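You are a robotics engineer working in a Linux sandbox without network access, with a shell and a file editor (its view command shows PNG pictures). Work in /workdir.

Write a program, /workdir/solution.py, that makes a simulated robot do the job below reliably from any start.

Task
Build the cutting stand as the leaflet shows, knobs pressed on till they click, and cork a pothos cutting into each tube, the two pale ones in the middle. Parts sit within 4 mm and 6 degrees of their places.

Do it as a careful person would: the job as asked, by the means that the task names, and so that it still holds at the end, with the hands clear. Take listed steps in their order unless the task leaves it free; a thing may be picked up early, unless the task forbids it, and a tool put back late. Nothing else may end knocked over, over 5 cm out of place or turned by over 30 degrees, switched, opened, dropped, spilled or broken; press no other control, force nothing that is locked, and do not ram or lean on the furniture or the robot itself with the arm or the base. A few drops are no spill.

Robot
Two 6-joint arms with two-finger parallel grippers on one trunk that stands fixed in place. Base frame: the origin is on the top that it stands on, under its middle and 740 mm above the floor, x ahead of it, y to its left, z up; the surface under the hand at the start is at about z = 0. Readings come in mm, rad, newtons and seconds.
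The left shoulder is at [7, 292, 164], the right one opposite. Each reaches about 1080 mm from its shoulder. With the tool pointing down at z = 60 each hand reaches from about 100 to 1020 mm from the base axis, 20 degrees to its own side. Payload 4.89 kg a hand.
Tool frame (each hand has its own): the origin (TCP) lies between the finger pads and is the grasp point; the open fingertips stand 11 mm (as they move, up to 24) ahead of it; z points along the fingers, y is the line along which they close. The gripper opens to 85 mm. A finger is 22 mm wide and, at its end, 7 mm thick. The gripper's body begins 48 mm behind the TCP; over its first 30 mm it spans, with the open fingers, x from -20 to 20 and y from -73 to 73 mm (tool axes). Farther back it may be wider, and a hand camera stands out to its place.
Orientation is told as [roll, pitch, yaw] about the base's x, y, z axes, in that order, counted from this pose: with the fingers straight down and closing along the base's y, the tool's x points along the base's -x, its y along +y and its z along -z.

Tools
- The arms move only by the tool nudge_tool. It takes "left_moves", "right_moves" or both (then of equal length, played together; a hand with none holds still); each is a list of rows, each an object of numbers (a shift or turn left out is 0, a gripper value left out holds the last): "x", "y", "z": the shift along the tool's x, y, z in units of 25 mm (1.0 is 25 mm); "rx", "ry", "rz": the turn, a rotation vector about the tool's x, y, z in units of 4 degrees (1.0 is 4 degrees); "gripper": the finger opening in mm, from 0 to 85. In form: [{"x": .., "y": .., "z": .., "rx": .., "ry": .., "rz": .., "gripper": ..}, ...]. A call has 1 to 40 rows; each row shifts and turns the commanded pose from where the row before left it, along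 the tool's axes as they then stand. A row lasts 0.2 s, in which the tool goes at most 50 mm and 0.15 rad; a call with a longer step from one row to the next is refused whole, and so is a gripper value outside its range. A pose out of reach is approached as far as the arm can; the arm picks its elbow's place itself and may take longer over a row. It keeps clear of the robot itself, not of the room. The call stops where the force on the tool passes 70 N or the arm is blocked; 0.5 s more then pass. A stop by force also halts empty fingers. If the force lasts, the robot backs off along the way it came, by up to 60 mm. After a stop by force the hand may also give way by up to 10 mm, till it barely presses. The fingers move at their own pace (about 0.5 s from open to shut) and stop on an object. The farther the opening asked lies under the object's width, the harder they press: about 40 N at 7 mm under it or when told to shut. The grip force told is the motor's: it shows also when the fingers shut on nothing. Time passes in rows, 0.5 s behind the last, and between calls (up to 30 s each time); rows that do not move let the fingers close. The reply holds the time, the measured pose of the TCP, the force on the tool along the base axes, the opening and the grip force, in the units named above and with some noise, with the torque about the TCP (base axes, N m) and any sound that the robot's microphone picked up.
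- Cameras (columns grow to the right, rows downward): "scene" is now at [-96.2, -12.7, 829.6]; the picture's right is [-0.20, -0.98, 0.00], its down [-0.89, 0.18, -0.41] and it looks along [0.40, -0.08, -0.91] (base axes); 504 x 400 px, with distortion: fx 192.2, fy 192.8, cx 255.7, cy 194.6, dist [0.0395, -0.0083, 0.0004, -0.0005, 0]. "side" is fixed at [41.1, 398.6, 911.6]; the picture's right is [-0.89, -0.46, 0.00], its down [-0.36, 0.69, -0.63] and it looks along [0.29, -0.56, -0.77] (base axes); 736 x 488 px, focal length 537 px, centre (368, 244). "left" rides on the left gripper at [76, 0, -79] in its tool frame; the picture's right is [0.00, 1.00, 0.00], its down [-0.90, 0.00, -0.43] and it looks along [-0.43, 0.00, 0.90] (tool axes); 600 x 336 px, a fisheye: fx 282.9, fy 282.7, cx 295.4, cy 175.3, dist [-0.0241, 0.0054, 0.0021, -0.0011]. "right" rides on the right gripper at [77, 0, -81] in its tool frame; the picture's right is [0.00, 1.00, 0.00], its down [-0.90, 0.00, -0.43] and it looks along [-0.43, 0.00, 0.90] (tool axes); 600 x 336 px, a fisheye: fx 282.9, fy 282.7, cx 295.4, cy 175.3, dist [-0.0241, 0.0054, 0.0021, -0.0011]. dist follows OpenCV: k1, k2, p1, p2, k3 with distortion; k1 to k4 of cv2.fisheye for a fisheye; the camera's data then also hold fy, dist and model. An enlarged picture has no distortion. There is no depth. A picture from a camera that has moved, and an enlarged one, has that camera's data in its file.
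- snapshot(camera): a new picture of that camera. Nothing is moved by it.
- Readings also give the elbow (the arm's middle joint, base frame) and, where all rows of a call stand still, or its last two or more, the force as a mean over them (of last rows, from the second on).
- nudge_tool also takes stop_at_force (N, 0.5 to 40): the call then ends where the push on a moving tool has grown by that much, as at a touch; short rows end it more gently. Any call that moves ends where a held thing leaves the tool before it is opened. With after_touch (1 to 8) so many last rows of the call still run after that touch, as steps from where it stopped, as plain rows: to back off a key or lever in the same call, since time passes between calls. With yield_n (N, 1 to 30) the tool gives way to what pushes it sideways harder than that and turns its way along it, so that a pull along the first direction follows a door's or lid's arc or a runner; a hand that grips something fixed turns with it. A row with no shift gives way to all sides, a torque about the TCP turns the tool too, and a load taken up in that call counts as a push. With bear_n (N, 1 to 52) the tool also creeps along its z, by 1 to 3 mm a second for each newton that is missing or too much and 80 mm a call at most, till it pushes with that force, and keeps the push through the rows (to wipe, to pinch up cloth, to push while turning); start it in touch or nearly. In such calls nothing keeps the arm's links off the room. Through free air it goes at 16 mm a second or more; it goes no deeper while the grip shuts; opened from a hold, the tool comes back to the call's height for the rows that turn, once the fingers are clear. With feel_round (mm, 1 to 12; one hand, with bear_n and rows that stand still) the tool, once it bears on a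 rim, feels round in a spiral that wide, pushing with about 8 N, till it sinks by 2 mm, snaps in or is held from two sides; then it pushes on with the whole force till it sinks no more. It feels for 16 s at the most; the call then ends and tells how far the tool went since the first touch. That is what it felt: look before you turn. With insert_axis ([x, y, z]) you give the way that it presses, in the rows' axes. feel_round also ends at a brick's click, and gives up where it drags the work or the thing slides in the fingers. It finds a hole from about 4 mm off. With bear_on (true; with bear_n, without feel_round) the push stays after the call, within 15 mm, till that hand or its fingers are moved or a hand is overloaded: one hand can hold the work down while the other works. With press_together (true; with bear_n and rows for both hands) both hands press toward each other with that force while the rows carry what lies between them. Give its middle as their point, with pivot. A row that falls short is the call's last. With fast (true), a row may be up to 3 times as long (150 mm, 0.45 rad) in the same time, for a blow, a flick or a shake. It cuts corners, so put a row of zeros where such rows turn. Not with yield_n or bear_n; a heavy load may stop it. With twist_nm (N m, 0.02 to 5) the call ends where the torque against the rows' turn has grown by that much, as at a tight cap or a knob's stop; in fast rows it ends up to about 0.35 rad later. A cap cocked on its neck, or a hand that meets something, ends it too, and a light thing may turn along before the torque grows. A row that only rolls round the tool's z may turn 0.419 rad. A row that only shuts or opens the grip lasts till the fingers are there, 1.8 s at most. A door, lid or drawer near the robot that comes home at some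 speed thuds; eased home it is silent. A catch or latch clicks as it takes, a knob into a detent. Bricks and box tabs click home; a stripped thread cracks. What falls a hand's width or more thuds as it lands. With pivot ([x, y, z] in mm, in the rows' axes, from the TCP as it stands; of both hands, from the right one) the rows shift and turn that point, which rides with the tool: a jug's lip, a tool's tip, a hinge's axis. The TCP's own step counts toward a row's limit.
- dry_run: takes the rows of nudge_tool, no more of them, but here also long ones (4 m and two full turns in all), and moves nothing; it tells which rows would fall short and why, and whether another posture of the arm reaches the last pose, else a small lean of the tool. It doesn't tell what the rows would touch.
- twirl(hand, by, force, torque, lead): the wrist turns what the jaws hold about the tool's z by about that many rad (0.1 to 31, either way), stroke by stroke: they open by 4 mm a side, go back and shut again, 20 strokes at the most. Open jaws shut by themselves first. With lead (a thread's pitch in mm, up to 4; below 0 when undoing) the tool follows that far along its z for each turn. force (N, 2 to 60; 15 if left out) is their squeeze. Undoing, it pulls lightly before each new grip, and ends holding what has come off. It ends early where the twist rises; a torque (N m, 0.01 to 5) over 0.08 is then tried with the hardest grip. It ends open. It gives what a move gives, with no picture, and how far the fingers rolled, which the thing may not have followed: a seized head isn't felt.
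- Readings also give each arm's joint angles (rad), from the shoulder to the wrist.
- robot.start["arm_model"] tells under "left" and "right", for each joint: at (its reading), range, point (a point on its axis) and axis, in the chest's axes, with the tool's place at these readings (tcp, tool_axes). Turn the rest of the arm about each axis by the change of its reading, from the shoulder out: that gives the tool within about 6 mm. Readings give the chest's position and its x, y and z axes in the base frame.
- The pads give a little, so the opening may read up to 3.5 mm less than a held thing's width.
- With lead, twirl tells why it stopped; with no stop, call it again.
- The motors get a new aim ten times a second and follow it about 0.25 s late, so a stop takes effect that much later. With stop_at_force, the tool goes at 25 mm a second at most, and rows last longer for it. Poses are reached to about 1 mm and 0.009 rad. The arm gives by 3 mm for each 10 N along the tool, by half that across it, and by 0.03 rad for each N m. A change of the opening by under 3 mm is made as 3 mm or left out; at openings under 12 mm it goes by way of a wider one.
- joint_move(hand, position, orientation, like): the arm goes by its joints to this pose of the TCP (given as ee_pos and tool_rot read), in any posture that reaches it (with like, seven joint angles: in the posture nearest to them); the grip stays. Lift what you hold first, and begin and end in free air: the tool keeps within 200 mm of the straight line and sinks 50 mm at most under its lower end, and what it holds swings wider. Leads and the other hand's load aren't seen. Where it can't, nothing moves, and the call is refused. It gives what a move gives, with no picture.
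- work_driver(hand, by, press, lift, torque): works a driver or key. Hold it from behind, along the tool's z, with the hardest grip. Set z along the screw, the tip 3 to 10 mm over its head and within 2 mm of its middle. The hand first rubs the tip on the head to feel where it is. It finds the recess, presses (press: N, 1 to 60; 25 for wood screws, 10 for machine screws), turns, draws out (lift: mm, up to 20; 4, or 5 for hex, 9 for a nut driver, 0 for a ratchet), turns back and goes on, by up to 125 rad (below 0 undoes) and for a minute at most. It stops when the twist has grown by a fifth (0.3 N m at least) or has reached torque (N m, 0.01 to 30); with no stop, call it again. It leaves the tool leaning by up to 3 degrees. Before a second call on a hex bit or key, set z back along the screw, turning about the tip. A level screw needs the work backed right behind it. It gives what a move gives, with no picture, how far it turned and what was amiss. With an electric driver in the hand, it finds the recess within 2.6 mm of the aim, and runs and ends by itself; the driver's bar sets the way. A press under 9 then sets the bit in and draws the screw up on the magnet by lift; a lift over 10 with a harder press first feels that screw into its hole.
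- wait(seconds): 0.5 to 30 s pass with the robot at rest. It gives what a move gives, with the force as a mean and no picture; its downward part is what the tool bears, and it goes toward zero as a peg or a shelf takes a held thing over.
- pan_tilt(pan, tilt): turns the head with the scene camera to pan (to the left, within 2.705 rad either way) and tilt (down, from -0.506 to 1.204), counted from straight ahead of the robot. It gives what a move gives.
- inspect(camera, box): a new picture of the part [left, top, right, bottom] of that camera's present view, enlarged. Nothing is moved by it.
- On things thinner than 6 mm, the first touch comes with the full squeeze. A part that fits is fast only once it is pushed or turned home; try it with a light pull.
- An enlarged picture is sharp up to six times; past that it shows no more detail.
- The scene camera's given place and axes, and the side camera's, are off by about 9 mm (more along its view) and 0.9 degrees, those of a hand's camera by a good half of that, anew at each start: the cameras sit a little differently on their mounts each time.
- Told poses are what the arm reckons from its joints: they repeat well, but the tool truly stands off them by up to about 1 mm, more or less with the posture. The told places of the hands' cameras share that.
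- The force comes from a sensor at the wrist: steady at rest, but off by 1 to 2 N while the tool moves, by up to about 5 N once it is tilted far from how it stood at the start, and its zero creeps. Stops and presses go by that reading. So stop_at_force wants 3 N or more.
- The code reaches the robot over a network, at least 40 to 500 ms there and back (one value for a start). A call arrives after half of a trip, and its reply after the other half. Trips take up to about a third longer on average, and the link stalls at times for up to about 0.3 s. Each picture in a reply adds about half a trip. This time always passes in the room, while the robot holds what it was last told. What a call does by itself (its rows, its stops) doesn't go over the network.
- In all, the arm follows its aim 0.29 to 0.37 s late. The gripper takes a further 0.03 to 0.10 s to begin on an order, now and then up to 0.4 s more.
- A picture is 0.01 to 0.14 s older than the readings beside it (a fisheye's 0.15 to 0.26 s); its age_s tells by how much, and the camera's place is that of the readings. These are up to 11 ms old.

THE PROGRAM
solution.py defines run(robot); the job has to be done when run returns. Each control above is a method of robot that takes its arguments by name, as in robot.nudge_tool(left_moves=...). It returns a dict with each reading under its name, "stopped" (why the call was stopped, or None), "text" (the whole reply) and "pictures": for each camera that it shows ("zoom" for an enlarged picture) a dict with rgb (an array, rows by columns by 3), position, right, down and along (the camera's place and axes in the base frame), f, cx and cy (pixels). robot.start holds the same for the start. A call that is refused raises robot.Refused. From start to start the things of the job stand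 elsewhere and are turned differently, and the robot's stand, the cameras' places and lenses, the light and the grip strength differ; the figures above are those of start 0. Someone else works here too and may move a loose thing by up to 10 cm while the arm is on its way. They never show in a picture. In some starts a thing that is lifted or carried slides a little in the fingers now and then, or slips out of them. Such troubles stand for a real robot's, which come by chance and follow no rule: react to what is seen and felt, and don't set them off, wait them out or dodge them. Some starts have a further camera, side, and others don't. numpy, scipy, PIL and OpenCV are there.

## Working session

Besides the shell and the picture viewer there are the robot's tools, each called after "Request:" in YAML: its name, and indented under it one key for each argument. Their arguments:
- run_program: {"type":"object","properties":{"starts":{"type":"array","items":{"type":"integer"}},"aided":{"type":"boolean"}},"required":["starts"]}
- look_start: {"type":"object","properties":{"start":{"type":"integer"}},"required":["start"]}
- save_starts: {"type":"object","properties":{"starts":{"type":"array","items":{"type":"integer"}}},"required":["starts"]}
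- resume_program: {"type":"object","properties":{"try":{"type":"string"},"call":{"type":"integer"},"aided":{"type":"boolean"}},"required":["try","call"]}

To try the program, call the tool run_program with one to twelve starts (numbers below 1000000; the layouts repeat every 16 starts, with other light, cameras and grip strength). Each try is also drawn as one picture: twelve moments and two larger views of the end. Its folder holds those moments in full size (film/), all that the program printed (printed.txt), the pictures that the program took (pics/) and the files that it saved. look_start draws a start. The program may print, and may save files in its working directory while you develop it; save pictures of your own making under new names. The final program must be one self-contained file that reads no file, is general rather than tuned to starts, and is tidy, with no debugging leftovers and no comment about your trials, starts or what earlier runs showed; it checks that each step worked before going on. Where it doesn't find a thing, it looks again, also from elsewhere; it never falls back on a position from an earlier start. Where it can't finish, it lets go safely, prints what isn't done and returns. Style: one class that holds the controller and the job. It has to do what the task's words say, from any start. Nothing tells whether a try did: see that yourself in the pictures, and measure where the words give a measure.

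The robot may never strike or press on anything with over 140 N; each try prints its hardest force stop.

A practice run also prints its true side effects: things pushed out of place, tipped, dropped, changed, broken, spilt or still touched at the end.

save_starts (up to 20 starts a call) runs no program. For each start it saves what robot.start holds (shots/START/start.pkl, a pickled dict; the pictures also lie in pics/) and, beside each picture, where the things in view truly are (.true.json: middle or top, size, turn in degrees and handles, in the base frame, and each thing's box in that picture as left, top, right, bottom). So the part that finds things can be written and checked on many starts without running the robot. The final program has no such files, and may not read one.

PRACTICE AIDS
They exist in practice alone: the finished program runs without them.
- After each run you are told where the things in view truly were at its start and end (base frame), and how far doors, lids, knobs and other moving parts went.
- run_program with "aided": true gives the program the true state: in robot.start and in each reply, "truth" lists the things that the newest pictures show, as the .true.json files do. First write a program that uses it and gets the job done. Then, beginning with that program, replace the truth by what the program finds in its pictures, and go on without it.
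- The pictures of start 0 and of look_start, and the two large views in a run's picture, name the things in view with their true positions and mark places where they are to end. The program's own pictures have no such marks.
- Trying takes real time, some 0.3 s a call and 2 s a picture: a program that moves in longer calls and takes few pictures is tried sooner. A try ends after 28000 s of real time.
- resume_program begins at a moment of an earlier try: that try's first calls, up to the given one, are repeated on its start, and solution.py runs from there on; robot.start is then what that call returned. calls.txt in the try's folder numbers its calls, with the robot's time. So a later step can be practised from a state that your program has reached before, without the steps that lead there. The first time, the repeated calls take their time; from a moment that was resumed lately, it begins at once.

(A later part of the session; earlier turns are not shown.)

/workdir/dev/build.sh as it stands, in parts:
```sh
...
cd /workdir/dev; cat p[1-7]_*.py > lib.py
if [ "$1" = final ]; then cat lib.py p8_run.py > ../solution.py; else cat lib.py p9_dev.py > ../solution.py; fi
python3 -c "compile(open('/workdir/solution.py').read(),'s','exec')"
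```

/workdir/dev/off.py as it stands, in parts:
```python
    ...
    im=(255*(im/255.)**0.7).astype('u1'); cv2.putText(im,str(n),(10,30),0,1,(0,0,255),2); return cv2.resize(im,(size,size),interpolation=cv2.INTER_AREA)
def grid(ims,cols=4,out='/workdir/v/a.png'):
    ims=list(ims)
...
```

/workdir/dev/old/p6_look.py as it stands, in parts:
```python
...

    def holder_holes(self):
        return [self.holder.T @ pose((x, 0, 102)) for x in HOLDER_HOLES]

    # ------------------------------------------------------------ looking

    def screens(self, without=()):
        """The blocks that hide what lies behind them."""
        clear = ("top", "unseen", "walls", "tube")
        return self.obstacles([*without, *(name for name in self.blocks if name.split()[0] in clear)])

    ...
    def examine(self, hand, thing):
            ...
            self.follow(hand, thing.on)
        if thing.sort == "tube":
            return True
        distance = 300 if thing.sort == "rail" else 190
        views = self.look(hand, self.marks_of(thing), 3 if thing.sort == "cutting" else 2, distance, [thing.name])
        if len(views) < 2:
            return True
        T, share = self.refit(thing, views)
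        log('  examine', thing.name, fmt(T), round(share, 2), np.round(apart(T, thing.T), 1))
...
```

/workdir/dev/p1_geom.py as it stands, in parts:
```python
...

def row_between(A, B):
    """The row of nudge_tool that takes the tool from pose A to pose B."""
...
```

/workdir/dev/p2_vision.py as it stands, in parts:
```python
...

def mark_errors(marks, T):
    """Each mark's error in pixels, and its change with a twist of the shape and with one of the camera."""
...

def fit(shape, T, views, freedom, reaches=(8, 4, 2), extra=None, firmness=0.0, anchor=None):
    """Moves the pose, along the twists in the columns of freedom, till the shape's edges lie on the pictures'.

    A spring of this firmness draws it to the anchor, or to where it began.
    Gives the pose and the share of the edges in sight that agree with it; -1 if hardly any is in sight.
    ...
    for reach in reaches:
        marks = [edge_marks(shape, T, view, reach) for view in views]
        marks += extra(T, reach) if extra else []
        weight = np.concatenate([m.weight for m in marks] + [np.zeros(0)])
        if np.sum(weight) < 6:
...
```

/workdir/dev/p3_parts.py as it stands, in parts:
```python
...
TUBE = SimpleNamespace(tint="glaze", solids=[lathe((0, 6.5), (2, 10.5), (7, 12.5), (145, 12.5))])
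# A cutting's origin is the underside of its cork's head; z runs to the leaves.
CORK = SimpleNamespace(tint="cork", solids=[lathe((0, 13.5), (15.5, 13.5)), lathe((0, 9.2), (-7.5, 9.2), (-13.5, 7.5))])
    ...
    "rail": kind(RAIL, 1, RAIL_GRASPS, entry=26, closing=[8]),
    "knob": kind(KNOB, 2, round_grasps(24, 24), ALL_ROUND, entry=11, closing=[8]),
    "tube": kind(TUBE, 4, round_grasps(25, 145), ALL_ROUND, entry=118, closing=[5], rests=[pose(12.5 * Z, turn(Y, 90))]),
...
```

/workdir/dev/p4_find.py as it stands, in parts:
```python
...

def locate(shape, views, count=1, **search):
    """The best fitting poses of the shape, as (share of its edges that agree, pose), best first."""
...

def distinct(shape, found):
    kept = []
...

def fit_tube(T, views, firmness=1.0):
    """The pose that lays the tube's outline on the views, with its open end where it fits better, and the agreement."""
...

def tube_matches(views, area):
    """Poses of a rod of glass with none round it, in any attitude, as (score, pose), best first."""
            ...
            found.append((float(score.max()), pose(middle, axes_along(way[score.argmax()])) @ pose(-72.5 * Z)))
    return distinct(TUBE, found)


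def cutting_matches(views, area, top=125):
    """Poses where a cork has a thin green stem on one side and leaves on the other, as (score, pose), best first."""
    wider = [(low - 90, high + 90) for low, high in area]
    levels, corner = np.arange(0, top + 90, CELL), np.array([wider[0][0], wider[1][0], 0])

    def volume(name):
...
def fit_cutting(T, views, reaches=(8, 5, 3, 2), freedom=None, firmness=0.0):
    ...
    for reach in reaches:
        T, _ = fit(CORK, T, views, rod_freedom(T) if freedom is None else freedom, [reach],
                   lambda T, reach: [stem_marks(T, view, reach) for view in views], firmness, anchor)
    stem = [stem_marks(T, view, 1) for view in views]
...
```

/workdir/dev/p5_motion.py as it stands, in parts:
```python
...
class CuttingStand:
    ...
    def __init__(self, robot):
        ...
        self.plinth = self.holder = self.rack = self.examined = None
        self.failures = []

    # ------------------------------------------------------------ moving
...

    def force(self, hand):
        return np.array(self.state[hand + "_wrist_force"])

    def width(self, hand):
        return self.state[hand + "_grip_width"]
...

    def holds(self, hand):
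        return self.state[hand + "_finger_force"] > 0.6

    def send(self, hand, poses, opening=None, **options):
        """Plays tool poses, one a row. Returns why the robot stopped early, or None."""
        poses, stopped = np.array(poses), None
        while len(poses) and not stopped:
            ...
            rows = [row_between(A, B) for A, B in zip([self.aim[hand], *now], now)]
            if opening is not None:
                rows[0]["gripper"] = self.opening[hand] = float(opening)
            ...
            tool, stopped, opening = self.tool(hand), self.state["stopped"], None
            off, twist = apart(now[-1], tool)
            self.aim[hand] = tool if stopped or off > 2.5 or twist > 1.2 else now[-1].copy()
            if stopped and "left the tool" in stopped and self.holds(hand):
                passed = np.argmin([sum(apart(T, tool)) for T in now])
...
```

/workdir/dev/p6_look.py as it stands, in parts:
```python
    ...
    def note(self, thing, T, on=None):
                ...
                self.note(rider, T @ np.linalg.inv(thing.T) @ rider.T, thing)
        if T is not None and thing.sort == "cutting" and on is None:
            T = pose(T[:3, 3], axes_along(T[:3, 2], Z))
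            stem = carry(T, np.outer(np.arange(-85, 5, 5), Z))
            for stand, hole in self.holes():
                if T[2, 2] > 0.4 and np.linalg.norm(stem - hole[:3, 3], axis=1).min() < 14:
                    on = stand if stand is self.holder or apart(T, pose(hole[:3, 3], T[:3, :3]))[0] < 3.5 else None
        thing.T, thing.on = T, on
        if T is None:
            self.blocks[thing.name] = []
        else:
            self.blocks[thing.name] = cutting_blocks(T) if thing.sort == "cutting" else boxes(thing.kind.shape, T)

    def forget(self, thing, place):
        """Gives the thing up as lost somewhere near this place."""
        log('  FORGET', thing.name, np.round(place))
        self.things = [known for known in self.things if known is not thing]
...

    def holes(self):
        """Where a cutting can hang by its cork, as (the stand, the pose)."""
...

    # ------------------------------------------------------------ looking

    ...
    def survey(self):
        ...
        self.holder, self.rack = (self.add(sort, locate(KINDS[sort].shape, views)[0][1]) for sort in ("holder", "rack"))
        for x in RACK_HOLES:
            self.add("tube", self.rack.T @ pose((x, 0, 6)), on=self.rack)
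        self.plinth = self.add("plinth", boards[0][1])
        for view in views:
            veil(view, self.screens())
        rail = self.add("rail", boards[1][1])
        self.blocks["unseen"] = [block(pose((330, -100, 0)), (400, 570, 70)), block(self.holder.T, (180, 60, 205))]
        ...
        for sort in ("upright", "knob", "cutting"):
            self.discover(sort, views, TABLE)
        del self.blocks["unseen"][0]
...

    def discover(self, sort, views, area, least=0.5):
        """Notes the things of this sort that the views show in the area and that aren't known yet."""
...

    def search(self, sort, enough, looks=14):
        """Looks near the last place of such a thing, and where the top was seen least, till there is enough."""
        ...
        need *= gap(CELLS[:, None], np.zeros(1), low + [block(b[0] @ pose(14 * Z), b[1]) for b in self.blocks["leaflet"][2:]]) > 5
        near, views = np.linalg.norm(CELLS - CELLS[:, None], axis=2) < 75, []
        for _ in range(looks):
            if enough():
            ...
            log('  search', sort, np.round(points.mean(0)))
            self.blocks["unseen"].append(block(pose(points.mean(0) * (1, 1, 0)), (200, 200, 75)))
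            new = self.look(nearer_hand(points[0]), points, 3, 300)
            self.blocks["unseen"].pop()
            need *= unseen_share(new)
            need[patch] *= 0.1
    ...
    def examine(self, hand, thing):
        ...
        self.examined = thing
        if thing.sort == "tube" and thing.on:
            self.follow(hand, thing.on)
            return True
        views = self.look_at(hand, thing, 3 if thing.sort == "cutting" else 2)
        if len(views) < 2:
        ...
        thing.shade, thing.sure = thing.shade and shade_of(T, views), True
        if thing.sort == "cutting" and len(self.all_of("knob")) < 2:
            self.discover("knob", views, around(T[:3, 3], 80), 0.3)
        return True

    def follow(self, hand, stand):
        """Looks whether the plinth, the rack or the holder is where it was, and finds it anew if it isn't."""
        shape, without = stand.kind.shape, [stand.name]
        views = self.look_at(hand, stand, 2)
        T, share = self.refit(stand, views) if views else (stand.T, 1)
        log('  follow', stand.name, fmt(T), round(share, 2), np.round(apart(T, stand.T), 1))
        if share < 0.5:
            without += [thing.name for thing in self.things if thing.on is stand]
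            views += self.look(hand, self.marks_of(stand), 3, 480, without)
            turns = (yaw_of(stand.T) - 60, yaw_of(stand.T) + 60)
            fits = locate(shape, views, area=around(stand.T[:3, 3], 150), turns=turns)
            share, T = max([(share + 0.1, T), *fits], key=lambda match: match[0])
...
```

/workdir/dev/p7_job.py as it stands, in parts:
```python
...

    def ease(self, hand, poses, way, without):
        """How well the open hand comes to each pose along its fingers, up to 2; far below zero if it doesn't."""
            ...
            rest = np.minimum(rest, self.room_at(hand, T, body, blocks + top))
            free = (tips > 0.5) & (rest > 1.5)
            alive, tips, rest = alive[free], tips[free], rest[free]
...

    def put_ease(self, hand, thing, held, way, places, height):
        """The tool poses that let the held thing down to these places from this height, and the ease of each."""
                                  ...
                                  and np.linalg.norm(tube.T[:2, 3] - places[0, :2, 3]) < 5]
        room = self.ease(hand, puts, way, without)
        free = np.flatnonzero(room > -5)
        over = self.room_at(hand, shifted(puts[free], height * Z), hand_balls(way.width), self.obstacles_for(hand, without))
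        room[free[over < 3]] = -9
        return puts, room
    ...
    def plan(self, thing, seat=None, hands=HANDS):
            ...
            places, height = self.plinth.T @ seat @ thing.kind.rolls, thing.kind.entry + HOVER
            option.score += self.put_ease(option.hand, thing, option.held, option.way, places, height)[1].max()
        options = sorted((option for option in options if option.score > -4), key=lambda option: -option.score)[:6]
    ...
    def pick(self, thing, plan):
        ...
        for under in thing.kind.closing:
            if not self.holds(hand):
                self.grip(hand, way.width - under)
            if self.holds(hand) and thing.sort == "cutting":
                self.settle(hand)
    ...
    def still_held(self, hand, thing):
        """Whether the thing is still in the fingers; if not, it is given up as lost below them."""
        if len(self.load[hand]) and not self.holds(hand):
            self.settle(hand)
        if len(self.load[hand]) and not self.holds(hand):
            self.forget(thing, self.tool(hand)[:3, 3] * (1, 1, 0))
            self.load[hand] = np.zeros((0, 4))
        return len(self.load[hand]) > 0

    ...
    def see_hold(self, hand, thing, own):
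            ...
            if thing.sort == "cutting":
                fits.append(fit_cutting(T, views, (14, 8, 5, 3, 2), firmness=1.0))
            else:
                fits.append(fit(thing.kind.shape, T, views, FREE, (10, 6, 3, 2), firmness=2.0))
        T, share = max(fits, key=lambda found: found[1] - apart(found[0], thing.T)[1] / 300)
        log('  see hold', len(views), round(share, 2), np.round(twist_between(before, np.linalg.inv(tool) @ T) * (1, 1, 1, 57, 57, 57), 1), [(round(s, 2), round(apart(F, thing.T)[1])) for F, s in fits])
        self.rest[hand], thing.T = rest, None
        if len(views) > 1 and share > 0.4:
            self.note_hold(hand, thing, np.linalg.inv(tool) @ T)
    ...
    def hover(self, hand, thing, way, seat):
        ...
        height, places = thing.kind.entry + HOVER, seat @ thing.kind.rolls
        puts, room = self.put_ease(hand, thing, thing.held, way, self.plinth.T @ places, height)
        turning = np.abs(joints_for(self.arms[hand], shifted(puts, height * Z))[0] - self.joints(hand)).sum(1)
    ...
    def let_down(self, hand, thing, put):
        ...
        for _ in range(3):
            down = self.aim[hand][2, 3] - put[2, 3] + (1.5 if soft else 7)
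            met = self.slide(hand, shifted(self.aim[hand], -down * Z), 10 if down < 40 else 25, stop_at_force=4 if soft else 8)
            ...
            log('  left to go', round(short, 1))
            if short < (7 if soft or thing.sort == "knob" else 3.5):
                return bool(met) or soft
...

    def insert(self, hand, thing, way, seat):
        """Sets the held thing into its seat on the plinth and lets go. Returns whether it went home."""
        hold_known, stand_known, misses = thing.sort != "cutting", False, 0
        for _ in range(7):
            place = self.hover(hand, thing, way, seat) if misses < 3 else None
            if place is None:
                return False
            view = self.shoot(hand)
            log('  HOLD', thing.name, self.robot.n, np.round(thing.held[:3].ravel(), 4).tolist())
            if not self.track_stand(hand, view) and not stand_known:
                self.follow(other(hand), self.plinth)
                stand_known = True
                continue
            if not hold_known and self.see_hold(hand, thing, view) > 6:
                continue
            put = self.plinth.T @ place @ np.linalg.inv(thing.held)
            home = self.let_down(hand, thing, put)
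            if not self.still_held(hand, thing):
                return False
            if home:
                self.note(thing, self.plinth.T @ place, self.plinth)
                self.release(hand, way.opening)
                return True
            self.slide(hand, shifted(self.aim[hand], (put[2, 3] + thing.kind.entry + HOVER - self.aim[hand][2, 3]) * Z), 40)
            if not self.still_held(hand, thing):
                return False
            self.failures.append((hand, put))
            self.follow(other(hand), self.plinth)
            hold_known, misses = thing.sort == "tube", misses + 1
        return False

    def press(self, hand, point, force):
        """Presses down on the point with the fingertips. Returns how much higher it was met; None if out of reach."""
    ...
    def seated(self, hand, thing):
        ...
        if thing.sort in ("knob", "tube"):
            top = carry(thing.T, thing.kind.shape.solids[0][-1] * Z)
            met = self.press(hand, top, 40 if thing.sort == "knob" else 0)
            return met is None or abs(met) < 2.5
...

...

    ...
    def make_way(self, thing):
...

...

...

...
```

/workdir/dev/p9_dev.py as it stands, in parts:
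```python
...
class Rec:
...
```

```bash
cd /workdir && cat > /tmp/e.py <<'EOF'
exec(open('/workdir/dev/ed.py').read())
sub('p2_vision.py',('''def mark_errors(''','''def glass_ridge(T, view, heights, reach):
    """How well a band of a tube's width stands out, at these heights along it and at each mm of shift across it.

    Gives that, and for each height the pixel, the picture's way across in pixels a mm, and whether it is in sight.
    """
    points = carry(T, np.outer(heights, Z))
    (uv, seen), depth = sighted(view, points), project(view, points)[1]
    across = np.outer(view.f / np.maximum(depth, 20), unit(uv[-1] - uv[0])[::-1] * (1, -1))
    lines = uv[:, None] + np.arange(-reach - 17, reach + 18)[:, None] * across[:, None]
    glaze = ndimage.uniform_filter1d(sample(tint(view, "glaze"), lines), 5, axis=1)
    left, inner_left, inner_right, right = (glaze[:, k:k + 2 * reach + 1] for k in (2, 8, 26, 32))
    steps = np.clip([inner_left - left, inner_right - right], -0.7, 0.7)
    seen &= sample(view.seen, lines[:, reach:-reach or None:3]).all(1)
    return steps.min(0) * 0.7 + steps.max(0) * 0.3, uv, across, seen & (abs(T[:3, 2] @ unit(points.mean(0) - view.told[:3, 3])) < 0.93)


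def tube_marks(T, view, reach):
    """Searches the picture across a tube for its middle line; gives what edge_marks gives."""
    heights = np.arange(10, 140, 3)
    ridge, uv, across, seen = glass_ridge(T, view, heights, reach)
    ridge = ndimage.uniform_filter1d(ridge * seen[:, None], 3, axis=0)
    weights = np.exp(20 * (ridge - ridge.max(1, keepdims=True)))
    found = uv + across * (weights @ np.arange(-reach, reach + 1) / weights.sum(1))[:, None]
    return SimpleNamespace(view=view, local=np.outer(heights, Z)[seen], normals=unit(across[seen]), found=found[seen],
                           weight=ramp(ridge.max(1), 0.15, 0.45)[seen])


def mark_errors('''),
('''        marks = [edge_marks(shape, T, view, reach) for view in views]
        marks += extra(T, reach) if extra else []
''','''        marks = [edge_marks(shape, T, view, reach) for view in views if shape]
        marks += [line(T, view, reach) for view in views if line]
'''),('extra=None','line=None'),
('''    A spring of this firmness draws it''','''    line finds the marks of a middle line. A spring of this firmness draws the pose'''))
sub('p4_find.py',('''[reach],
                   lambda T, reach: [stem_marks(T, view, reach) for view in views], firmness, anchor)''','''[reach], stem_marks, firmness, anchor)'''))
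between('p4_find.py','def fit_tube(','def tube_matches(','''def fit_tube(T, views):
    """The pose that lays a tube on the views, and how well they agree with it, from 0 to 1."""
    heights = np.arange(-60, 206)
    window = np.r_[np.full(10, -1.5), np.full(10, 2), np.ones(126), np.full(10, 2), np.full(10, -1.5)] / 166
    for reach in (12, 7, 4):
        T, _ = fit(None, T, views, rod_freedom(T), [reach] * 2, tube_marks, 0.3)
        ridges = [glass_ridge(T, view, heights, 1) for view in views]
        along = sum(np.maximum(ridge.max(1), 0) * seen for ridge, _, _, seen in ridges) / (sum(seen for *_, seen in ridges) + 0.7)
        score = np.correlate(along, window)
        T = T @ pose((score.argmax() - 50) * Z)
    return T, float(min(2.2 * score.max(), 1))


''')
EOF
python3 /tmp/e.py && dev/build.sh && python3 /tmp/a.py
```

```text
(0, 1, 2) 2.2318358421325684
   0.5 [247. 367.  93.] [ 0.38 -0.22  0.9 ] -> 0.34 [252. 373.  94.] [ 0.25 -0.42  0.88]
   0.47 [421. 205. 111.] [ 0.66 -0.36  0.66] -> 0.33 [406. 216.  93.] [ 0.62 -0.42  0.66]
   0.47 [235. 373.  75.] [ 0.47 -0.19  0.86] -> 0.25 [256. 377.  96.] [ 0.47 -0.18  0.86]
   0.47 [433. 199.  81.] [0.04 0.   1.  ] -> 0.58 [431. 193.  78.] [0.04 0.02 1.  ]
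   0.45 [259. 361. 129.] [ 0.38 -0.22  0.9 ] -> 0.48 [257. 374. 108.] [ 0.34 -0.27  0.9 ]
   0.44 [397. 211.  99.] [ 0.73 -0.28  0.62] -> 0.33 [405. 216.  96.] [ 0.64 -0.44  0.63]
(3, 4, 5) 1.923302173614502
   0.67 [145. -49.   9.] [-0.12  0.99  0.01] -> 0.67 [142. -54.  12.] [-0.09  1.    0.05]
   0.6 [139. -25.   9.] [-0.15  0.98  0.16] -> 0.68 [143. -54.  11.] [-0.09  0.99  0.05]
   0.59 [145. -73.   9.] [-0.15  0.98  0.16] -> 0.68 [143. -54.  11.] [-0.09  0.99  0.05]
   0.52 [133.  -7.  21.] [-0.18  0.94  0.3 ] -> 0.68 [143. -54.  11.] [-0.09  0.99  0.06]
   0.48 [145. -97.   3.] [-0.07  0.99  0.1 ] -> 0.68 [143. -54.  11.] [-0.09  0.99  0.05]
   0.44 [ 43. 293.  27.] [ 0.09 -0.93  0.37] -> 0.04 [ 47. 246.  46.] [ 0.09 -0.93  0.37]
(6, 7, 8) 2.058337926864624
   0.48 [425. 207.  69.] [-0.2   0.34  0.92] -> 0.48 [429. 209.  86.] [-0.1   0.31  0.95]
   0.47 [149. 291.  39.] [0.7  0.48 0.53] -> 0.11 [227. 345.  98.] [0.7  0.48 0.53]
   0.43 [419. 213.  93.] [-0.38  0.37  0.85] -> 0.41 [420. 233.  95.] [-0.21  0.58  0.79]
   0.42 [443. 183.  51.] [-0.4   0.55  0.74] -> 0.06 [453. 154.  15.] [-0.27  0.6   0.75]
   0.42 [203. 315.  75.] [0.88 0.38 0.27] -> 0.23 [294. 357. 101.] [0.88 0.4  0.26]
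   0.42 [167. 309.  51.] [0.83 0.45 0.32] -> 0.07 [180. 316.  56.] [0.83 0.45 0.32]
(9, 10, 11) 2.506251335144043
   0.58 [143. -39.  15.] [0.01 1.   0.04] -> 0.52 [143. -55.  13.] [-0.1   0.99 -0.02]
   0.55 [137. -57.   3.] [-0.07  0.99  0.1 ] -> 0.53 [144. -58.  11.] [-0.1   0.99  0.13]
   0.5 [149. -57.  27.] [ 0.19 -0.96  0.18] -> 0.52 [143. -54.  13.] [ 0.11 -0.99  0.06]
   0.49 [143. -15.  21.] [-0.12  0.99  0.01] -> 0.52 [143. -54.  13.] [-0.11  0.99 -0.04]
   0.49 [155. -33.  33.] [ 0.44 -0.7   0.56] -> 0.52 [143. -51.  13.] [ 0.12 -0.98  0.17]
   0.48 [137. -27.  -3.] [0.01 1.   0.04] -> 0.52 [141. -38.  12.] [-0.1   1.    0.01]
range(0, 12) 2.5474445819854736
   0.7 [147. -51.   9.] [-0.07  0.99  0.1 ] -> 0.69 [143. -54.  12.] [-0.09  1.    0.04]
   0.64 [147. -75.   9.] [-0.12  0.99  0.01] -> 0.68 [143. -53.  12.] [-0.09  1.    0.04]
   0.61 [141. -27.  15.] [-0.15  0.98  0.16] -> 0.68 [143. -53.  12.] [-0.09  1.    0.04]
   0.6 [435. 195.  75.] [0.04 0.   1.  ] -> 0.66 [435. 195.  77.] [-0.    0.01  1.  ]
   0.51 [147. -99.   9.] [0.01 1.   0.04] -> 0.68 [142. -53.  12.] [-0.09  1.    0.04]
   0.49 [135.  -3.  15.] [-0.18  0.94  0.3 ] -> 0.69 [143. -54.  11.] [-0.09  1.    0.04]
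```

```bash
cd /workdir && cat > /tmp/b.py <<'EOF'
exec(open('/workdir/dev/off.py').read())
V=load_views('/workdir/runs/028_start4/views_tubes.pkl')
def unroll(v,T):
    z=np.arange(-15,160,0.25); P=carry(T,np.outer(z,Z)); uv,dep=project(v,P); n=unit(uv[-1]-uv[0])[::-1]*(1,-1)
    L=uv[None]+np.arange(-19,19,0.25)[:,None,None]*n*(v.f/dep)[None,:,None]
    a=np.clip(sample(v.rgb,L)[...,::-1]*1.5,0,255); g=np.clip(100+200*sample(tint(v,'glaze'),L),0,255)
    im=np.hstack([a,np.dstack([g]*3)]).astype('u1'); cv2.putText(im,'%.2f'%(T[:3,2]@unit(P.mean(0)-v.told[:3,3])),(5,20),0,.6,(0,0,255),2); return im
T=pose((143,-53,12.5),axes_along((-.11,1,0)))@pose(-72.5*Z)
ims=[unroll(V[k],T) for k in (3,4,5,9,10)]+[unroll(V[k],pose((434,194,0))) for k in (0,8)]+[unroll(V[k],pose((322,321,42))) for k in (1,8)]
cv2.imwrite('/workdir/v/a.png',np.vstack(ims))
EOF
python3 /tmp/b.py
```

```text
(no output)
```

View /workdir/v/a.png

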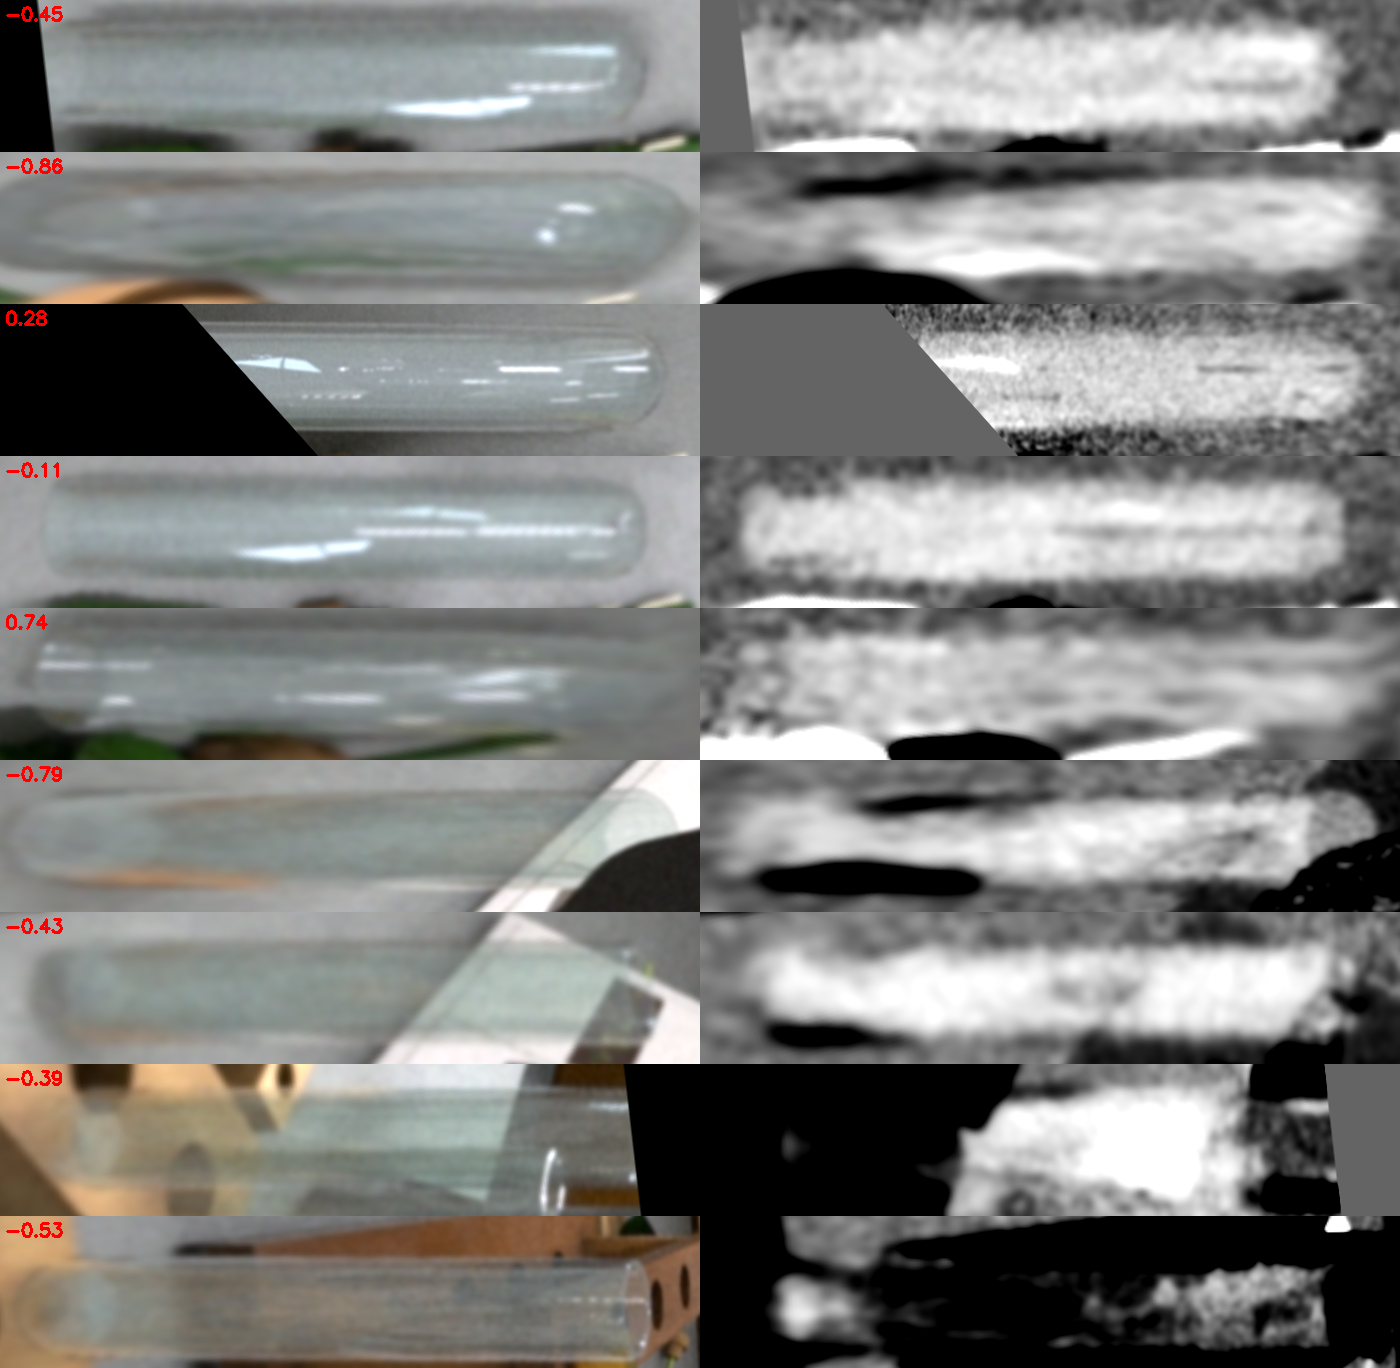

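```bash
cd /workdir && cat > /tmp/b.py <<'EOF'
exec(open('/workdir/dev/off.py').read())
job,R=replay('027','s0')
sort,seat,shade=STEPS[1]
thing,plan=job.best_plan(job.unfitted(sort),seat)
def diag(held):
    self=job;hand=plan.hand;way=plan.way
    puts=job.plinth.T@seat@thing.kind.rolls@np.linalg.inv(held)
    blocks=self.obstacles_for(hand,[thing.name])
    for back in (0,22,50):
        T=puts@pose(-back*Z); print(back,np.round(self.room_at(hand,T,hand_balls(way.opening),blocks),1),np.round(joints_for(self.arms[hand],T)[0],2).tolist())
    print(self.room_at(hand,shifted(puts,30*Z),hand_balls(way.width),blocks), self.put_ease(hand,thing,held,way,job.plinth.T@seat@thing.kind.rolls,30)[1])
diag(plan.held)
job.pick(thing,plan); diag(thing.held)
EOF
python3 /tmp/b.py | cut -c1-200
```

```text
  examine upright 9 (462.5 144.1 9.0|z -0.10 0.99 0.00|yaw 95.9) 0.97 [0.2 0.3]
0 [  2.5 -38.7] [[0.78, 0.49, 1.86, 1.24, 2.37, 2.8], [-0.55, 0.04, 2.51, 1.5, 0.68, -2.73]]
22 [  2.5 -36.8] [[0.8, 0.51, 1.79, 1.18, 2.35, 2.82], [-0.61, 0.03, 2.49, 1.43, 0.73, -2.77]]
50 [  1.7 -29.5] [[0.84, 0.54, 1.71, 1.12, 2.32, 2.84], [-0.68, 0.03, 2.45, 1.35, 0.79, -2.82]]
[ 26.2940782  -23.26442908] [ 1.0689562 -9.       ]
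  reach upright 9 left w 36 58 tilt 72 (455.1 215.9 28.0|z 0.03 -0.31 -0.95|yaw -84.1) score 2.33 [ 0.  0. 60.]
  in place 0.93
  HOLD0 upright 9 99 [-0.3108, 0.0, -0.9505, 60.8036, 0.0, 1.0, 0.0, 0.0, 0.9505, -0.0, -0.3108, 40.2854]
0 [  0.8 -38.8] [[0.78, 0.49, 1.86, 1.24, 2.37, 2.8], [-0.55, 0.05, 2.52, 1.51, 0.68, -2.73]]
22 [  1.2 -36.7] [[0.8, 0.51, 1.8, 1.19, 2.35, 2.82], [-0.61, 0.04, 2.49, 1.44, 0.73, -2.77]]
50 [  0.3 -29.8] [[0.84, 0.54, 1.71, 1.12, 2.31, 2.84], [-0.68, 0.03, 2.45, 1.36, 0.8, -2.82]]
[ 26.35588517 -24.80950353] [-9. -9.]
```

```bash
cd /workdir && cat > /tmp/e.py <<'EOF'
exec(open('/workdir/dev/ed.py').read())
# ---- parts
sub('p3_parts.py',('''    "knob": kind(KNOB, 2, round_grasps(24, 24), ALL_ROUND''','''    "knob": kind(KNOB, 2, round_grasps(24, 24) + grasp_set(24, ALL_ROUND, 135, 7 * Z, 5, 1.5), ALL_ROUND'''),
('''# A cutting's origin''','''SQUARE_END = SimpleNamespace(solids=[lathe((0, 12.5), (145, 12.5))])
# A cutting's origin'''))
# ---- finding
between('p4_find.py','def locate(','def distinct(','''def fit_part(shape, T, views, reaches=(8, 4, 2)):
    """As fit, for a thing that stands on the top; a loose part that doesn't fit so may rest on something else."""
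    T, share = fit(shape, T, views, ON_TOP, reaches, firmness=1.5)
    if 0.1 < share < 0.75 and any(shape is part for part in (UPRIGHT, RAIL, KNOB)):
        raised, better = fit(shape, T, views, FREE[:, :3] if shape is KNOB else FREE, (14, 10, 6, 4, 2.5), firmness=0.5)
        if better > share + 0.15 and carry(raised, np.vstack(shape.solids))[:, 2].min() > -3:
            return raised, better
    return T, share


def locate(shape, views, count=1, heights=(0,), **search):
    """The best fitting poses of the shape, as (share of its edges that agree, pose), best first."""
    found = [T for z in heights for score, T in matches(shape, views, height=z, count=count + 3, **search) if score > 0.12]
    return distinct(shape, [fit_part(shape, T, views, (14, 8, 4, 2.5))[::-1] for T in found])


''')
between('p4_find.py','def fit_tube(','def tube_matches(','''def other_way_up(T, length):
    return T @ pose(length * Z, turn(X, 180))


def knob_way_up(T, views):
    """The knob's pose with its origin at the end at which the views show a dark bore."""
    def bore_seen(T):
        total = 0
        for view in views:
            uv, seen = sighted(view, carry(T, lathe((0, 2), (0, 8), sides=12)))
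            middle, ring = np.median(sample(view.rgb, uv).mean(1).reshape(2, -1), axis=1)
            facing = T[:3, 2] @ unit(T[:3, 3] - view.told[:3, 3])
            log('    bore', round(facing, 2), round(middle), round(ring), seen.mean())
            total += ramp(facing, 0.25, 0.7) * seen.mean() * (0.5 - ramp(middle / (ring + 1), 0.45, 0.85))
        return total

    return max((T, other_way_up(T, 24)), key=bore_seen)


def roundness(T, view):
    """How much better the tube's rounded bottom than a square end fits the view at T's origin."""
    light = cv2.GaussianBlur(np.log(view.rgb.mean(2) + 10), (0, 0), 0.8)
    shifts, strengths = np.array(list(itertools.product(np.arange(-3, 3.1, 0.5), [0], np.arange(-7, 7.1, 0.5)))), []
    T = pose(T[:3, 3], axes_along(T[:3, 2], np.cross(T[:3, 2], view.told[:3, 2])))
    for shape in (TUBE, SQUARE_END):
        points, normals = outline(shape, T, view, 1.5)
        end = (points - T[:3, 3]) @ T[:3, 2] < 12
        uv, normals = project(view, points[end] + (shifts @ T[:3, :3].T)[:, None])[0], normals[end]
        step = np.abs(sample(light, uv + 1.5 * normals) - sample(light, uv - 1.5 * normals))
        strengths.append(np.minimum(step / 0.06, 1).mean(1).max() if end.any() else 0)
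    log('    roundness', np.round(strengths, 2))
    return strengths[0] - strengths[1]


def fit_tube(T, views):
    """The pose that lays a tube on the views, and how well they agree with it, from 0 to 1."""
    heights = np.arange(-60, 206)
    window = np.r_[np.full(10, -1.5), np.full(10, 2), np.ones(126), np.full(10, 2), np.full(10, -1.5)] / 166
    for reach in (12, 7, 4):
        T, _ = fit(None, T, views, rod_freedom(T), [reach] * 2, tube_marks, 0.3)
        ridges = [glass_ridge(T, view, heights, 1) for view in views]
        along = sum(np.maximum(ridge.max(1), 0) * seen for ridge, _, _, seen in ridges) / (sum(seen for *_, seen in ridges) + 0.7)
        score = np.correlate(along, window)
        T = T @ pose((score.argmax() - 50) * Z)
    return T, float(min(2.2 * score.max(), 1))


def tube_at_rest(T):
    """Sets a tube that nearly stands upright, and one that nearly lies on the top level."""
    middle, axis = middle_of(TUBE, T), T[:3, 2]
    if abs(axis[2]) > 0.99:
        axis = Z
    elif abs(axis[2]) < 0.12 and middle[2] < 17:
        middle[2], axis = 12.5, axis * (1, 1, 0)
    return pose(middle, axes_along(axis)) @ pose(-72.5 * Z)


''')
sub('p4_find.py',('''    return distinct(TUBE, found)
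''','''    return distinct(TUBE, found)


def find_tubes(views, area):
    """The tubes in the area, as (agreement, pose), best first."""
    fits = [fit_tube(T, views) for _, T in tube_matches(views, area)[:24]]
    return distinct(TUBE, [(share, tube_at_rest(T)) for T, share in fits])
'''),('def tube_matches(views, area):','def tube_matches(views, area):'))
# ---- moving
between('p5_motion.py','''        poses, stopped = np.array(poses), None''','''            if opening is not None:''','''        stopped = None
        while len(poses) and not stopped:
            poses = in_rows([self.aim[hand], *poses])
            now, poses = poses[:40], poses[40:]
            rows = [row_between(A, B) for A, B in zip([self.aim[hand], *now], now)]
''')
sub('p5_motion.py',('''            off, twist = apart(now[-1], tool)
''','''            self.clicks += "heard:" in self.state["text"] and "snap" in self.state["text"]
            off, twist = apart(now[-1], tool)
'''),('        self.failures = []\n','        self.failures, self.clicks = [], 0\n'),
('''    def force(self, hand):
        return np.array(self.state[hand + "_wrist_force"])

''',''))
sub('p1_geom.py',('''def row_between(''','''def in_rows(poses):
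    """The poses after the first, with more put in where a step is too long for one row."""
    counts = [int(np.max(np.divide(apart(A, B), (49, 8.4)))) + 1 for A, B in zip(poses, poses[1:])]
    return np.concatenate([between(A, B, np.arange(1, n + 1) / n) for A, B, n in zip(poses, poses[1:], counts)])


def row_between('''))
# ---- what is where
between('p6_look.py','''        if T is not None and thing.sort == "cutting" and on is None:''','''    def forget(''','''        if T is not None and thing.sort == "cutting" and on is None:
            T = pose(T[:3, 3], axes_along(T[:3, 2], Z))
            stem = carry(T, np.outer(np.arange(-85, 5, 5), Z))
            if T[2, 2] > 0.4 and any(np.linalg.norm(stem - hole[:3, 3], axis=1).min() < 14 for hole in self.holder_holes()):
                on = self.holder
        for stand, seat in self.seats(thing.sort) if T is not None and on is None else ():
            if T[2, 2] > 0.98 and apart(T, seat)[0] < (9 if thing.sort == "tube" else 3.5):
                T, on = seat if thing.sort == "tube" else T, stand
        thing.T, thing.on = T, on
        if T is None:
            self.blocks[thing.name] = []
        else:
            self.blocks[thing.name] = cutting_blocks(T) if thing.sort == "cutting" else boxes(thing.kind.shape, T)

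''')
between('p6_look.py','    def holes(self):','    # ------------------------------------------------------------ looking','''    def holder_holes(self):
        return [self.holder.T @ pose((x, 0, 102)) for x in HOLDER_HOLES]

    def seats(self, sort):
        """Where a thing of this sort can sit in the plinth or the rack, as (the stand, the pose)."""
        return ([(self.plinth, self.plinth.T @ seat) for step, seat, _ in STEPS if step == sort]
                + [(self.rack, self.rack.T @ pose((x, 0, 6))) for x in RACK_HOLES if sort == "tube"])

''')
sub('p6_look.py',('''        for x in RACK_HOLES:
            self.add("tube", self.rack.T @ pose((x, 0, 6)), on=self.rack)
        self.plinth = self.add("plinth", boards[0][1])
''','''        self.plinth = self.add("plinth", boards[0][1])
        for _, hole in self.seats("tube")[4:]:
            self.add("tube", hole)
'''),('''            self.discover(sort, views, TABLE)''','''            self.discover(sort, views, TABLE, heights=[0])'''))
between('p6_look.py','    def discover(','    def search(','''    def discover(self, sort, views, area, least=0.5, heights=(0, 28)):
        """Notes the things of this sort that the views show in the area and that aren't known yet."""
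        kind = KINDS[sort]
        if sort == "cutting":
            holes = self.holder_holes() + [seat for _, seat in self.seats(sort) if self.fitted("rail", STEPS[2][1])]
            found = find_cuttings(views, area, holes, [thing.T for thing in self.all_of(sort) if thing.T is not None])
        else:
            found = find_tubes(views, area) if sort == "tube" else locate(kind.shape, views, kind.count, heights, area=area)
        log('  discover', sort, [(round(s, 2), fmt(T)) for s, T in found[:5]])
        for share, T in found:
            shade = shade_of(T, views) if sort == "cutting" else None
            solid = self.obstacles(["unseen", *(cutting.name for cutting in self.all_of("cutting"))])
            apart_from_all = sort == "cutting" or gap(middle_of(kind.shape, T)[None, None], np.zeros(1), solid) > 2
            missing = sum(thing.shade == shade for thing in self.all_of(sort)) < (2 if shade else kind.count)
            if share > least and apart_from_all and missing:
                self.add(sort, T, shade).sure = share > 0.75

''')
sub('p6_look.py',('''            self.blocks["unseen"].append(block(pose(points.mean(0) * (1, 1, 0)), (200, 200, 75)))
            new = self.look(nearer_hand(points[0]), points, 3, 300)
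            self.blocks["unseen"].pop()
''','''            before, middles = self.blocks["unseen"], (points.mean(0), self.last_seen.get(sort, points[0]))
            self.blocks["unseen"] = before + [block(pose(middle * (1, 1, 0)), (200, 200, height)) for middle in middles]
            new = self.look(nearer_hand(points[0]), points + (height - 75) * Z / 3, 3 + (sort == "tube"), 225 + height)
            self.blocks["unseen"] = before
'''),('''        near, views = np.linalg.norm(CELLS - CELLS[:, None], axis=2) < 75, []
''','''        near, views, height = np.linalg.norm(CELLS - CELLS[:, None], axis=2) < 75, [], 190 if sort == "tube" else 75
'''),('''        if thing.sort != "cutting":
            return fit(thing.kind.shape, thing.T, views, ON_TOP, firmness=2.0)
''','''        if thing.sort == "tube":
            T, share = fit_tube(thing.T, views)
            return tube_at_rest(T), share
        if thing.sort != "cutting":
            T, share = fit_part(thing.kind.shape, thing.T, views)
            return knob_way_up(T, views) if thing.sort == "knob" else T, share
'''),
('''        if thing.sort == "tube" and thing.on:
''','''        if thing.on is self.rack:
'''),('''3 if thing.sort == "cutting" else 2)''','''2 if thing.sort in ("upright", "rail") else 3)'''),
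('''        if thing.sort == "cutting" and len(self.all_of("knob")) < 2:
            self.discover("knob", views, around(T[:3, 3], 80), 0.3)
        return True
''','''        if thing.sort == "cutting" and len(self.all_of("knob")) < 2:
            self.discover("knob", views, around(T[:3, 3], 80), 0.3)
        if thing.sort == "tube" and T[2, 2] < 0.9:
            self.tell_ends(hand, thing)
        return True

    def tell_ends(self, hand, tube):
        """Looks closely at both ends of a fallen tube, to note which is its bottom."""
        def rounded(T):
            views = self.look(hand, carry(T, np.outer((-5, 0, 10), Z)), 1, 170, [tube.name], axis=2 * T[:3, 2])
            save_views(views, f'end{self.robot.n}'); log('  END', self.robot.n, np.round(T[:3].ravel(), 4).tolist())
            return sum(roundness(T, view) for view in views)

        self.note(tube, max((tube.T, other_way_up(tube.T, 145)), key=rounded))
'''))
# ---- job
sub('p7_job.py',('def ease(self, hand, poses, way, without):','def ease(self, hand, poses, way, without, spare=0.0):'),
('free = (tips > 0.5) & (rest > 1.5)','free = (tips > 0.5 + spare / 2) & (rest > 1.5 + spare)'),
('def put_ease(self, hand, thing, held, way, places, height):','def put_ease(self, hand, thing, held, way, places, height, spare=0.0):'),
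('room = self.ease(hand, puts, way, without)','room = self.ease(hand, puts, way, without, spare)'),
('room[free[over < 3]] = -9','room[free[over < 3 + spare]] = -9'),
('option.way, places, height)[1].max()','option.way, places, height, 1.5)[1].max()'),
('self.plinth.T @ places, height)','self.plinth.T @ places, height, -1.5)'),
('''            self.load[hand] = np.zeros((0, 4))
        return len(self.load[hand]) > 0''','''            self.load[hand], above = np.zeros((0, 4)), shifted(self.aim[hand], 50 * Z)
            if self.room_at(hand, above[None], hand_balls(self.width(hand)), self.obstacles_for(hand)) > 5:
                self.slide(hand, above, 80)
        return len(self.load[hand]) > 0'''),
('''                fits.append(fit_cutting(T, views, (14, 8, 5, 3, 2), firmness=1.0))
''','''                fits.append(fit_cutting(T, views, (14, 8, 5, 3, 2), firmness=1.0))
            elif thing.sort == "tube":
                fits.append(fit_tube(T, views))
'''),('if len(views) > 1 and share > 0.4:','if len(views) > 1 and share > (0.2 if thing.sort == "cutting" else 0.4):'),
('''(1.5 if soft else 7)''','''(1.5 if soft else 9)'''),
('''            if short < (7 if soft or thing.sort == "knob" else 3.5):''','''            if short < {"cutting": 7, "knob": 7, "tube": 11}.get(thing.sort, 3.5):'''))
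between('p7_job.py','    def insert(','    def press(','''    def insert(self, hand, thing, way, seat):
        """Sets the held thing into its seat on the plinth and lets go; if it doesn't go home, it is laid aside."""
        hold_known, stand_known, misses = thing.sort != "cutting", False, 0
        for _ in range(7):
            place = self.hover(hand, thing, way, seat) if misses < 3 else None
            if place is None:
                break
            view = self.shoot(hand)
            log('  HOLD', thing.name, self.robot.n, np.round(thing.held[:3].ravel(), 4).tolist())
            if not self.track_stand(hand, view) and not stand_known:
                self.follow(other(hand), self.plinth)
                stand_known = True
                continue
            if not hold_known and self.see_hold(hand, thing, view) > 6:
                continue
            put = self.plinth.T @ place @ np.linalg.inv(thing.held)
            if self.let_down(hand, thing, put) or not self.holds(hand):
                self.note(thing, self.plinth.T @ place, self.plinth)
                self.release(hand, way.opening)
                break
            self.slide(hand, shifted(self.aim[hand], (put[2, 3] + thing.kind.entry + HOVER - self.aim[hand][2, 3]) * Z), 40)
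            if self.still_held(hand, thing):
                self.failures.append((hand, put))
                self.follow(other(hand), self.plinth)
            hold_known, misses = False, misses + 1
        if len(self.load[hand]):
            self.set_down(hand, thing, way)

''')
sub('p7_job.py',('''            met = self.press(hand, top, 40 if thing.sort == "knob" else 0)
            return met is None or abs(met) < 2.5
''','''            met = self.press(hand, top, 40 if thing.sort == "knob" else 0)
            if thing.sort == "knob" and self.clicks <= sum(knob.on is self.plinth for knob in self.all_of("knob")) - 1:
                log('  no click')
                met = self.press(hand, top, 40)
            return met is None or abs(met) < 2.5
'''),('''            top = carry(thing.T, thing.kind.shape.solids[0][-1] * Z)
''','''            top = carry(thing.T, (22.5 if thing.sort == "knob" else 145) * Z)
'''))
between('p7_job.py','    def install(','    def take_stock(','''    def install(self, sort, seat, shade):
        """Does one step of the leaflet. Returns whether it is done."""
        hand = nearer_hand(carry(self.plinth.T, seat[:3, 3]))
        for _ in range(12):
            if not self.search(sort, lambda: self.fitted(sort, seat) or self.unfitted(sort, shade)):
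                break
            thing = self.fitted(sort, seat)
            if thing and self.seated(hand, thing):
                return True
            if thing:
                self.examined = None
                self.examine(hand, thing)
                continue
            things = sorted(self.unfitted(sort, shade), key=lambda thing: thing.on is self.rack)
            thing, plan = self.best_plan(things[:1] if sort == "tube" else things, seat)
            if thing is None or thing.on is self.plinth:
                continue
            if not (plan and (plan.score > 0.5 or thing.tries or sort != "cutting")):
                self.make_way(thing)
            elif self.pick(thing, plan):
                hand = plan.hand
                self.insert(hand, thing, plan.way, seat)
        return False

''')
open('/workdir/dev/p7_job.py','a').write('''
    def check_cuttings(self, steps):
        """Looks the cuttings over and corks any again that isn't home. Gives the steps that stay undone."""
        corks = np.array([carry(self.plinth.T @ seat, 8 * Z) for _, seat, _ in steps])
        views = self.look(nearer_hand(corks[0]), corks, 3, 260, [cutting.name for cutting in self.all_of("cutting")])
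        home = [(step, self.fitted(*step[:2])) for step in steps]
        doubtful = [step for step, cutting in home if not (cutting and self.looks_seated(cutting, views))]
        return [step for step in doubtful if not self.install(*step)]

    def work(self):
        """Does the whole job, leaves both hands empty and clear, and prints what isn't done."""
        undone = list(STEPS)
        try:
            self.take_stock()
            listing(self); checkpoint(self, 'stock')
            self.clear_parts()
            checkpoint(self, 'clear')
            while undone and (log('STEP', 13 - len(undone)) or self.install(*undone[0]) or undone[0][0] == "cutting"):
                undone.pop(0)
                checkpoint(self, f's{12 - len(undone)}')
            undone = undone or self.check_cuttings(STEPS[-4:])
        except self.robot.Refused as refusal:
            print("The robot refused a move:", refusal)
        for hand in HANDS:
            if len(self.load[hand]):
                self.let_go(hand, min(self.width(hand) + 15, 85))
        for hand in HANDS:
            self.park(hand)
        for sort, seat, shade in undone:
            print(f"Not done: the {shade + ' ' if shade else ''}{sort}, {seat[0, 3]:.0f} mm from the plinth's middle.")
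''')
open('/workdir/dev/p8_run.py','w').write('''

def run(robot):
    CuttingStand(robot).work()
''')
open('/workdir/dev/script_full.py','w').write('CuttingStand(Rec(robot,0)).work()\n')
EOF
python3 /tmp/e.py && dev/build.sh && python3 dev/lint.py | grep -v 'unused local'; grep -h -o 'heard: [a-z, ]*' runs/*/log.txt | sort | uniq -c
```

```text
unknown attrs set()
unused methods/attrs {'work'}
unused globals ['os', 'restore', 'json', 'sys', 'load_views', 'run', 'Rec']
long lines 11 lines 2081
      1 heard: snap
      7 heard: snap 
      4 heard: thud
      1 heard: thud, thud 
```

```bash
cd /workdir && cat > /tmp/e.py <<'EOF'
exec(open('/workdir/dev/ed.py').read())
sub('p5_motion.py',('''    def holds(self, hand):
        return self.state[hand + "_finger_force"] > 0.6
''','''    def squeezes(self, hand):
        return self.state[hand + "_finger_force"] > 0.6

    def holds(self, hand):
        """Whether the fingers press on something; they are given a moment to settle before the answer is no."""
        if not self.squeezes(hand):
            self.settle(hand)
        return self.squeezes(hand)
'''),('in stopped and self.holds(hand):','in stopped and self.squeezes(hand):'))
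sub('p7_job.py',('''            if not self.holds(hand):
                self.grip(hand, way.width - under)
            if self.holds(hand) and thing.sort == "cutting":''','''            if not self.squeezes(hand):
                self.grip(hand, way.width - under)
            if self.squeezes(hand) and thing.sort == "cutting":'''),
('''        if len(self.load[hand]) and not self.holds(hand):
            self.settle(hand)
''',''))
sub('p9_dev.py',('''            rep = getattr(s.r, name)(**k); s.n += 1
''','''            if name == 'nudge_tool' and s.chaos: s.chaos(k)
            rep = getattr(s.r, name)(**k); s.n += 1
'''),('class Rec:\n','class Rec:\n    chaos = None\n'))
open('/workdir/dev/p9_dev.py','a').write('''def chaos(job, todo):
    # todo: {sort: [fraction of the travel at which the fingers open for a moment, or None, ...]}
    def hook(k):
        h = 'left' if 'left_moves' in k else 'right'; rows = k[h + '_moves']
        held = [t for t in job.things if t.T is None]
        if len(k) == 1 and len(rows) > 7 and len(job.load[h]) and held and todo.get(held[0].sort):
            f = todo[held[0].sort].pop(0)
            if f is not None:
                i = int(f * (len(rows) - 5)); log('  CHAOS', held[0].name, i, len(rows))
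                rows[i]['gripper'] = job.width(h) + 12; rows[i + 4]['gripper'] = job.opening[h]
    job.robot.chaos = hook
''')
EOF
python3 /tmp/e.py && dev/build.sh && cat > dev/script.py <<'EOF'
job=CuttingStand(Rec(robot,0))
chaos(job,dict(upright=[0.5,None,0.9],rail=[0.3],knob=[0.5,None,0.8],tube=[0.5,None,0.8,None,0.3],cutting=[None,0.7]))
job.work()
EOF
```

```text
(no output)
```

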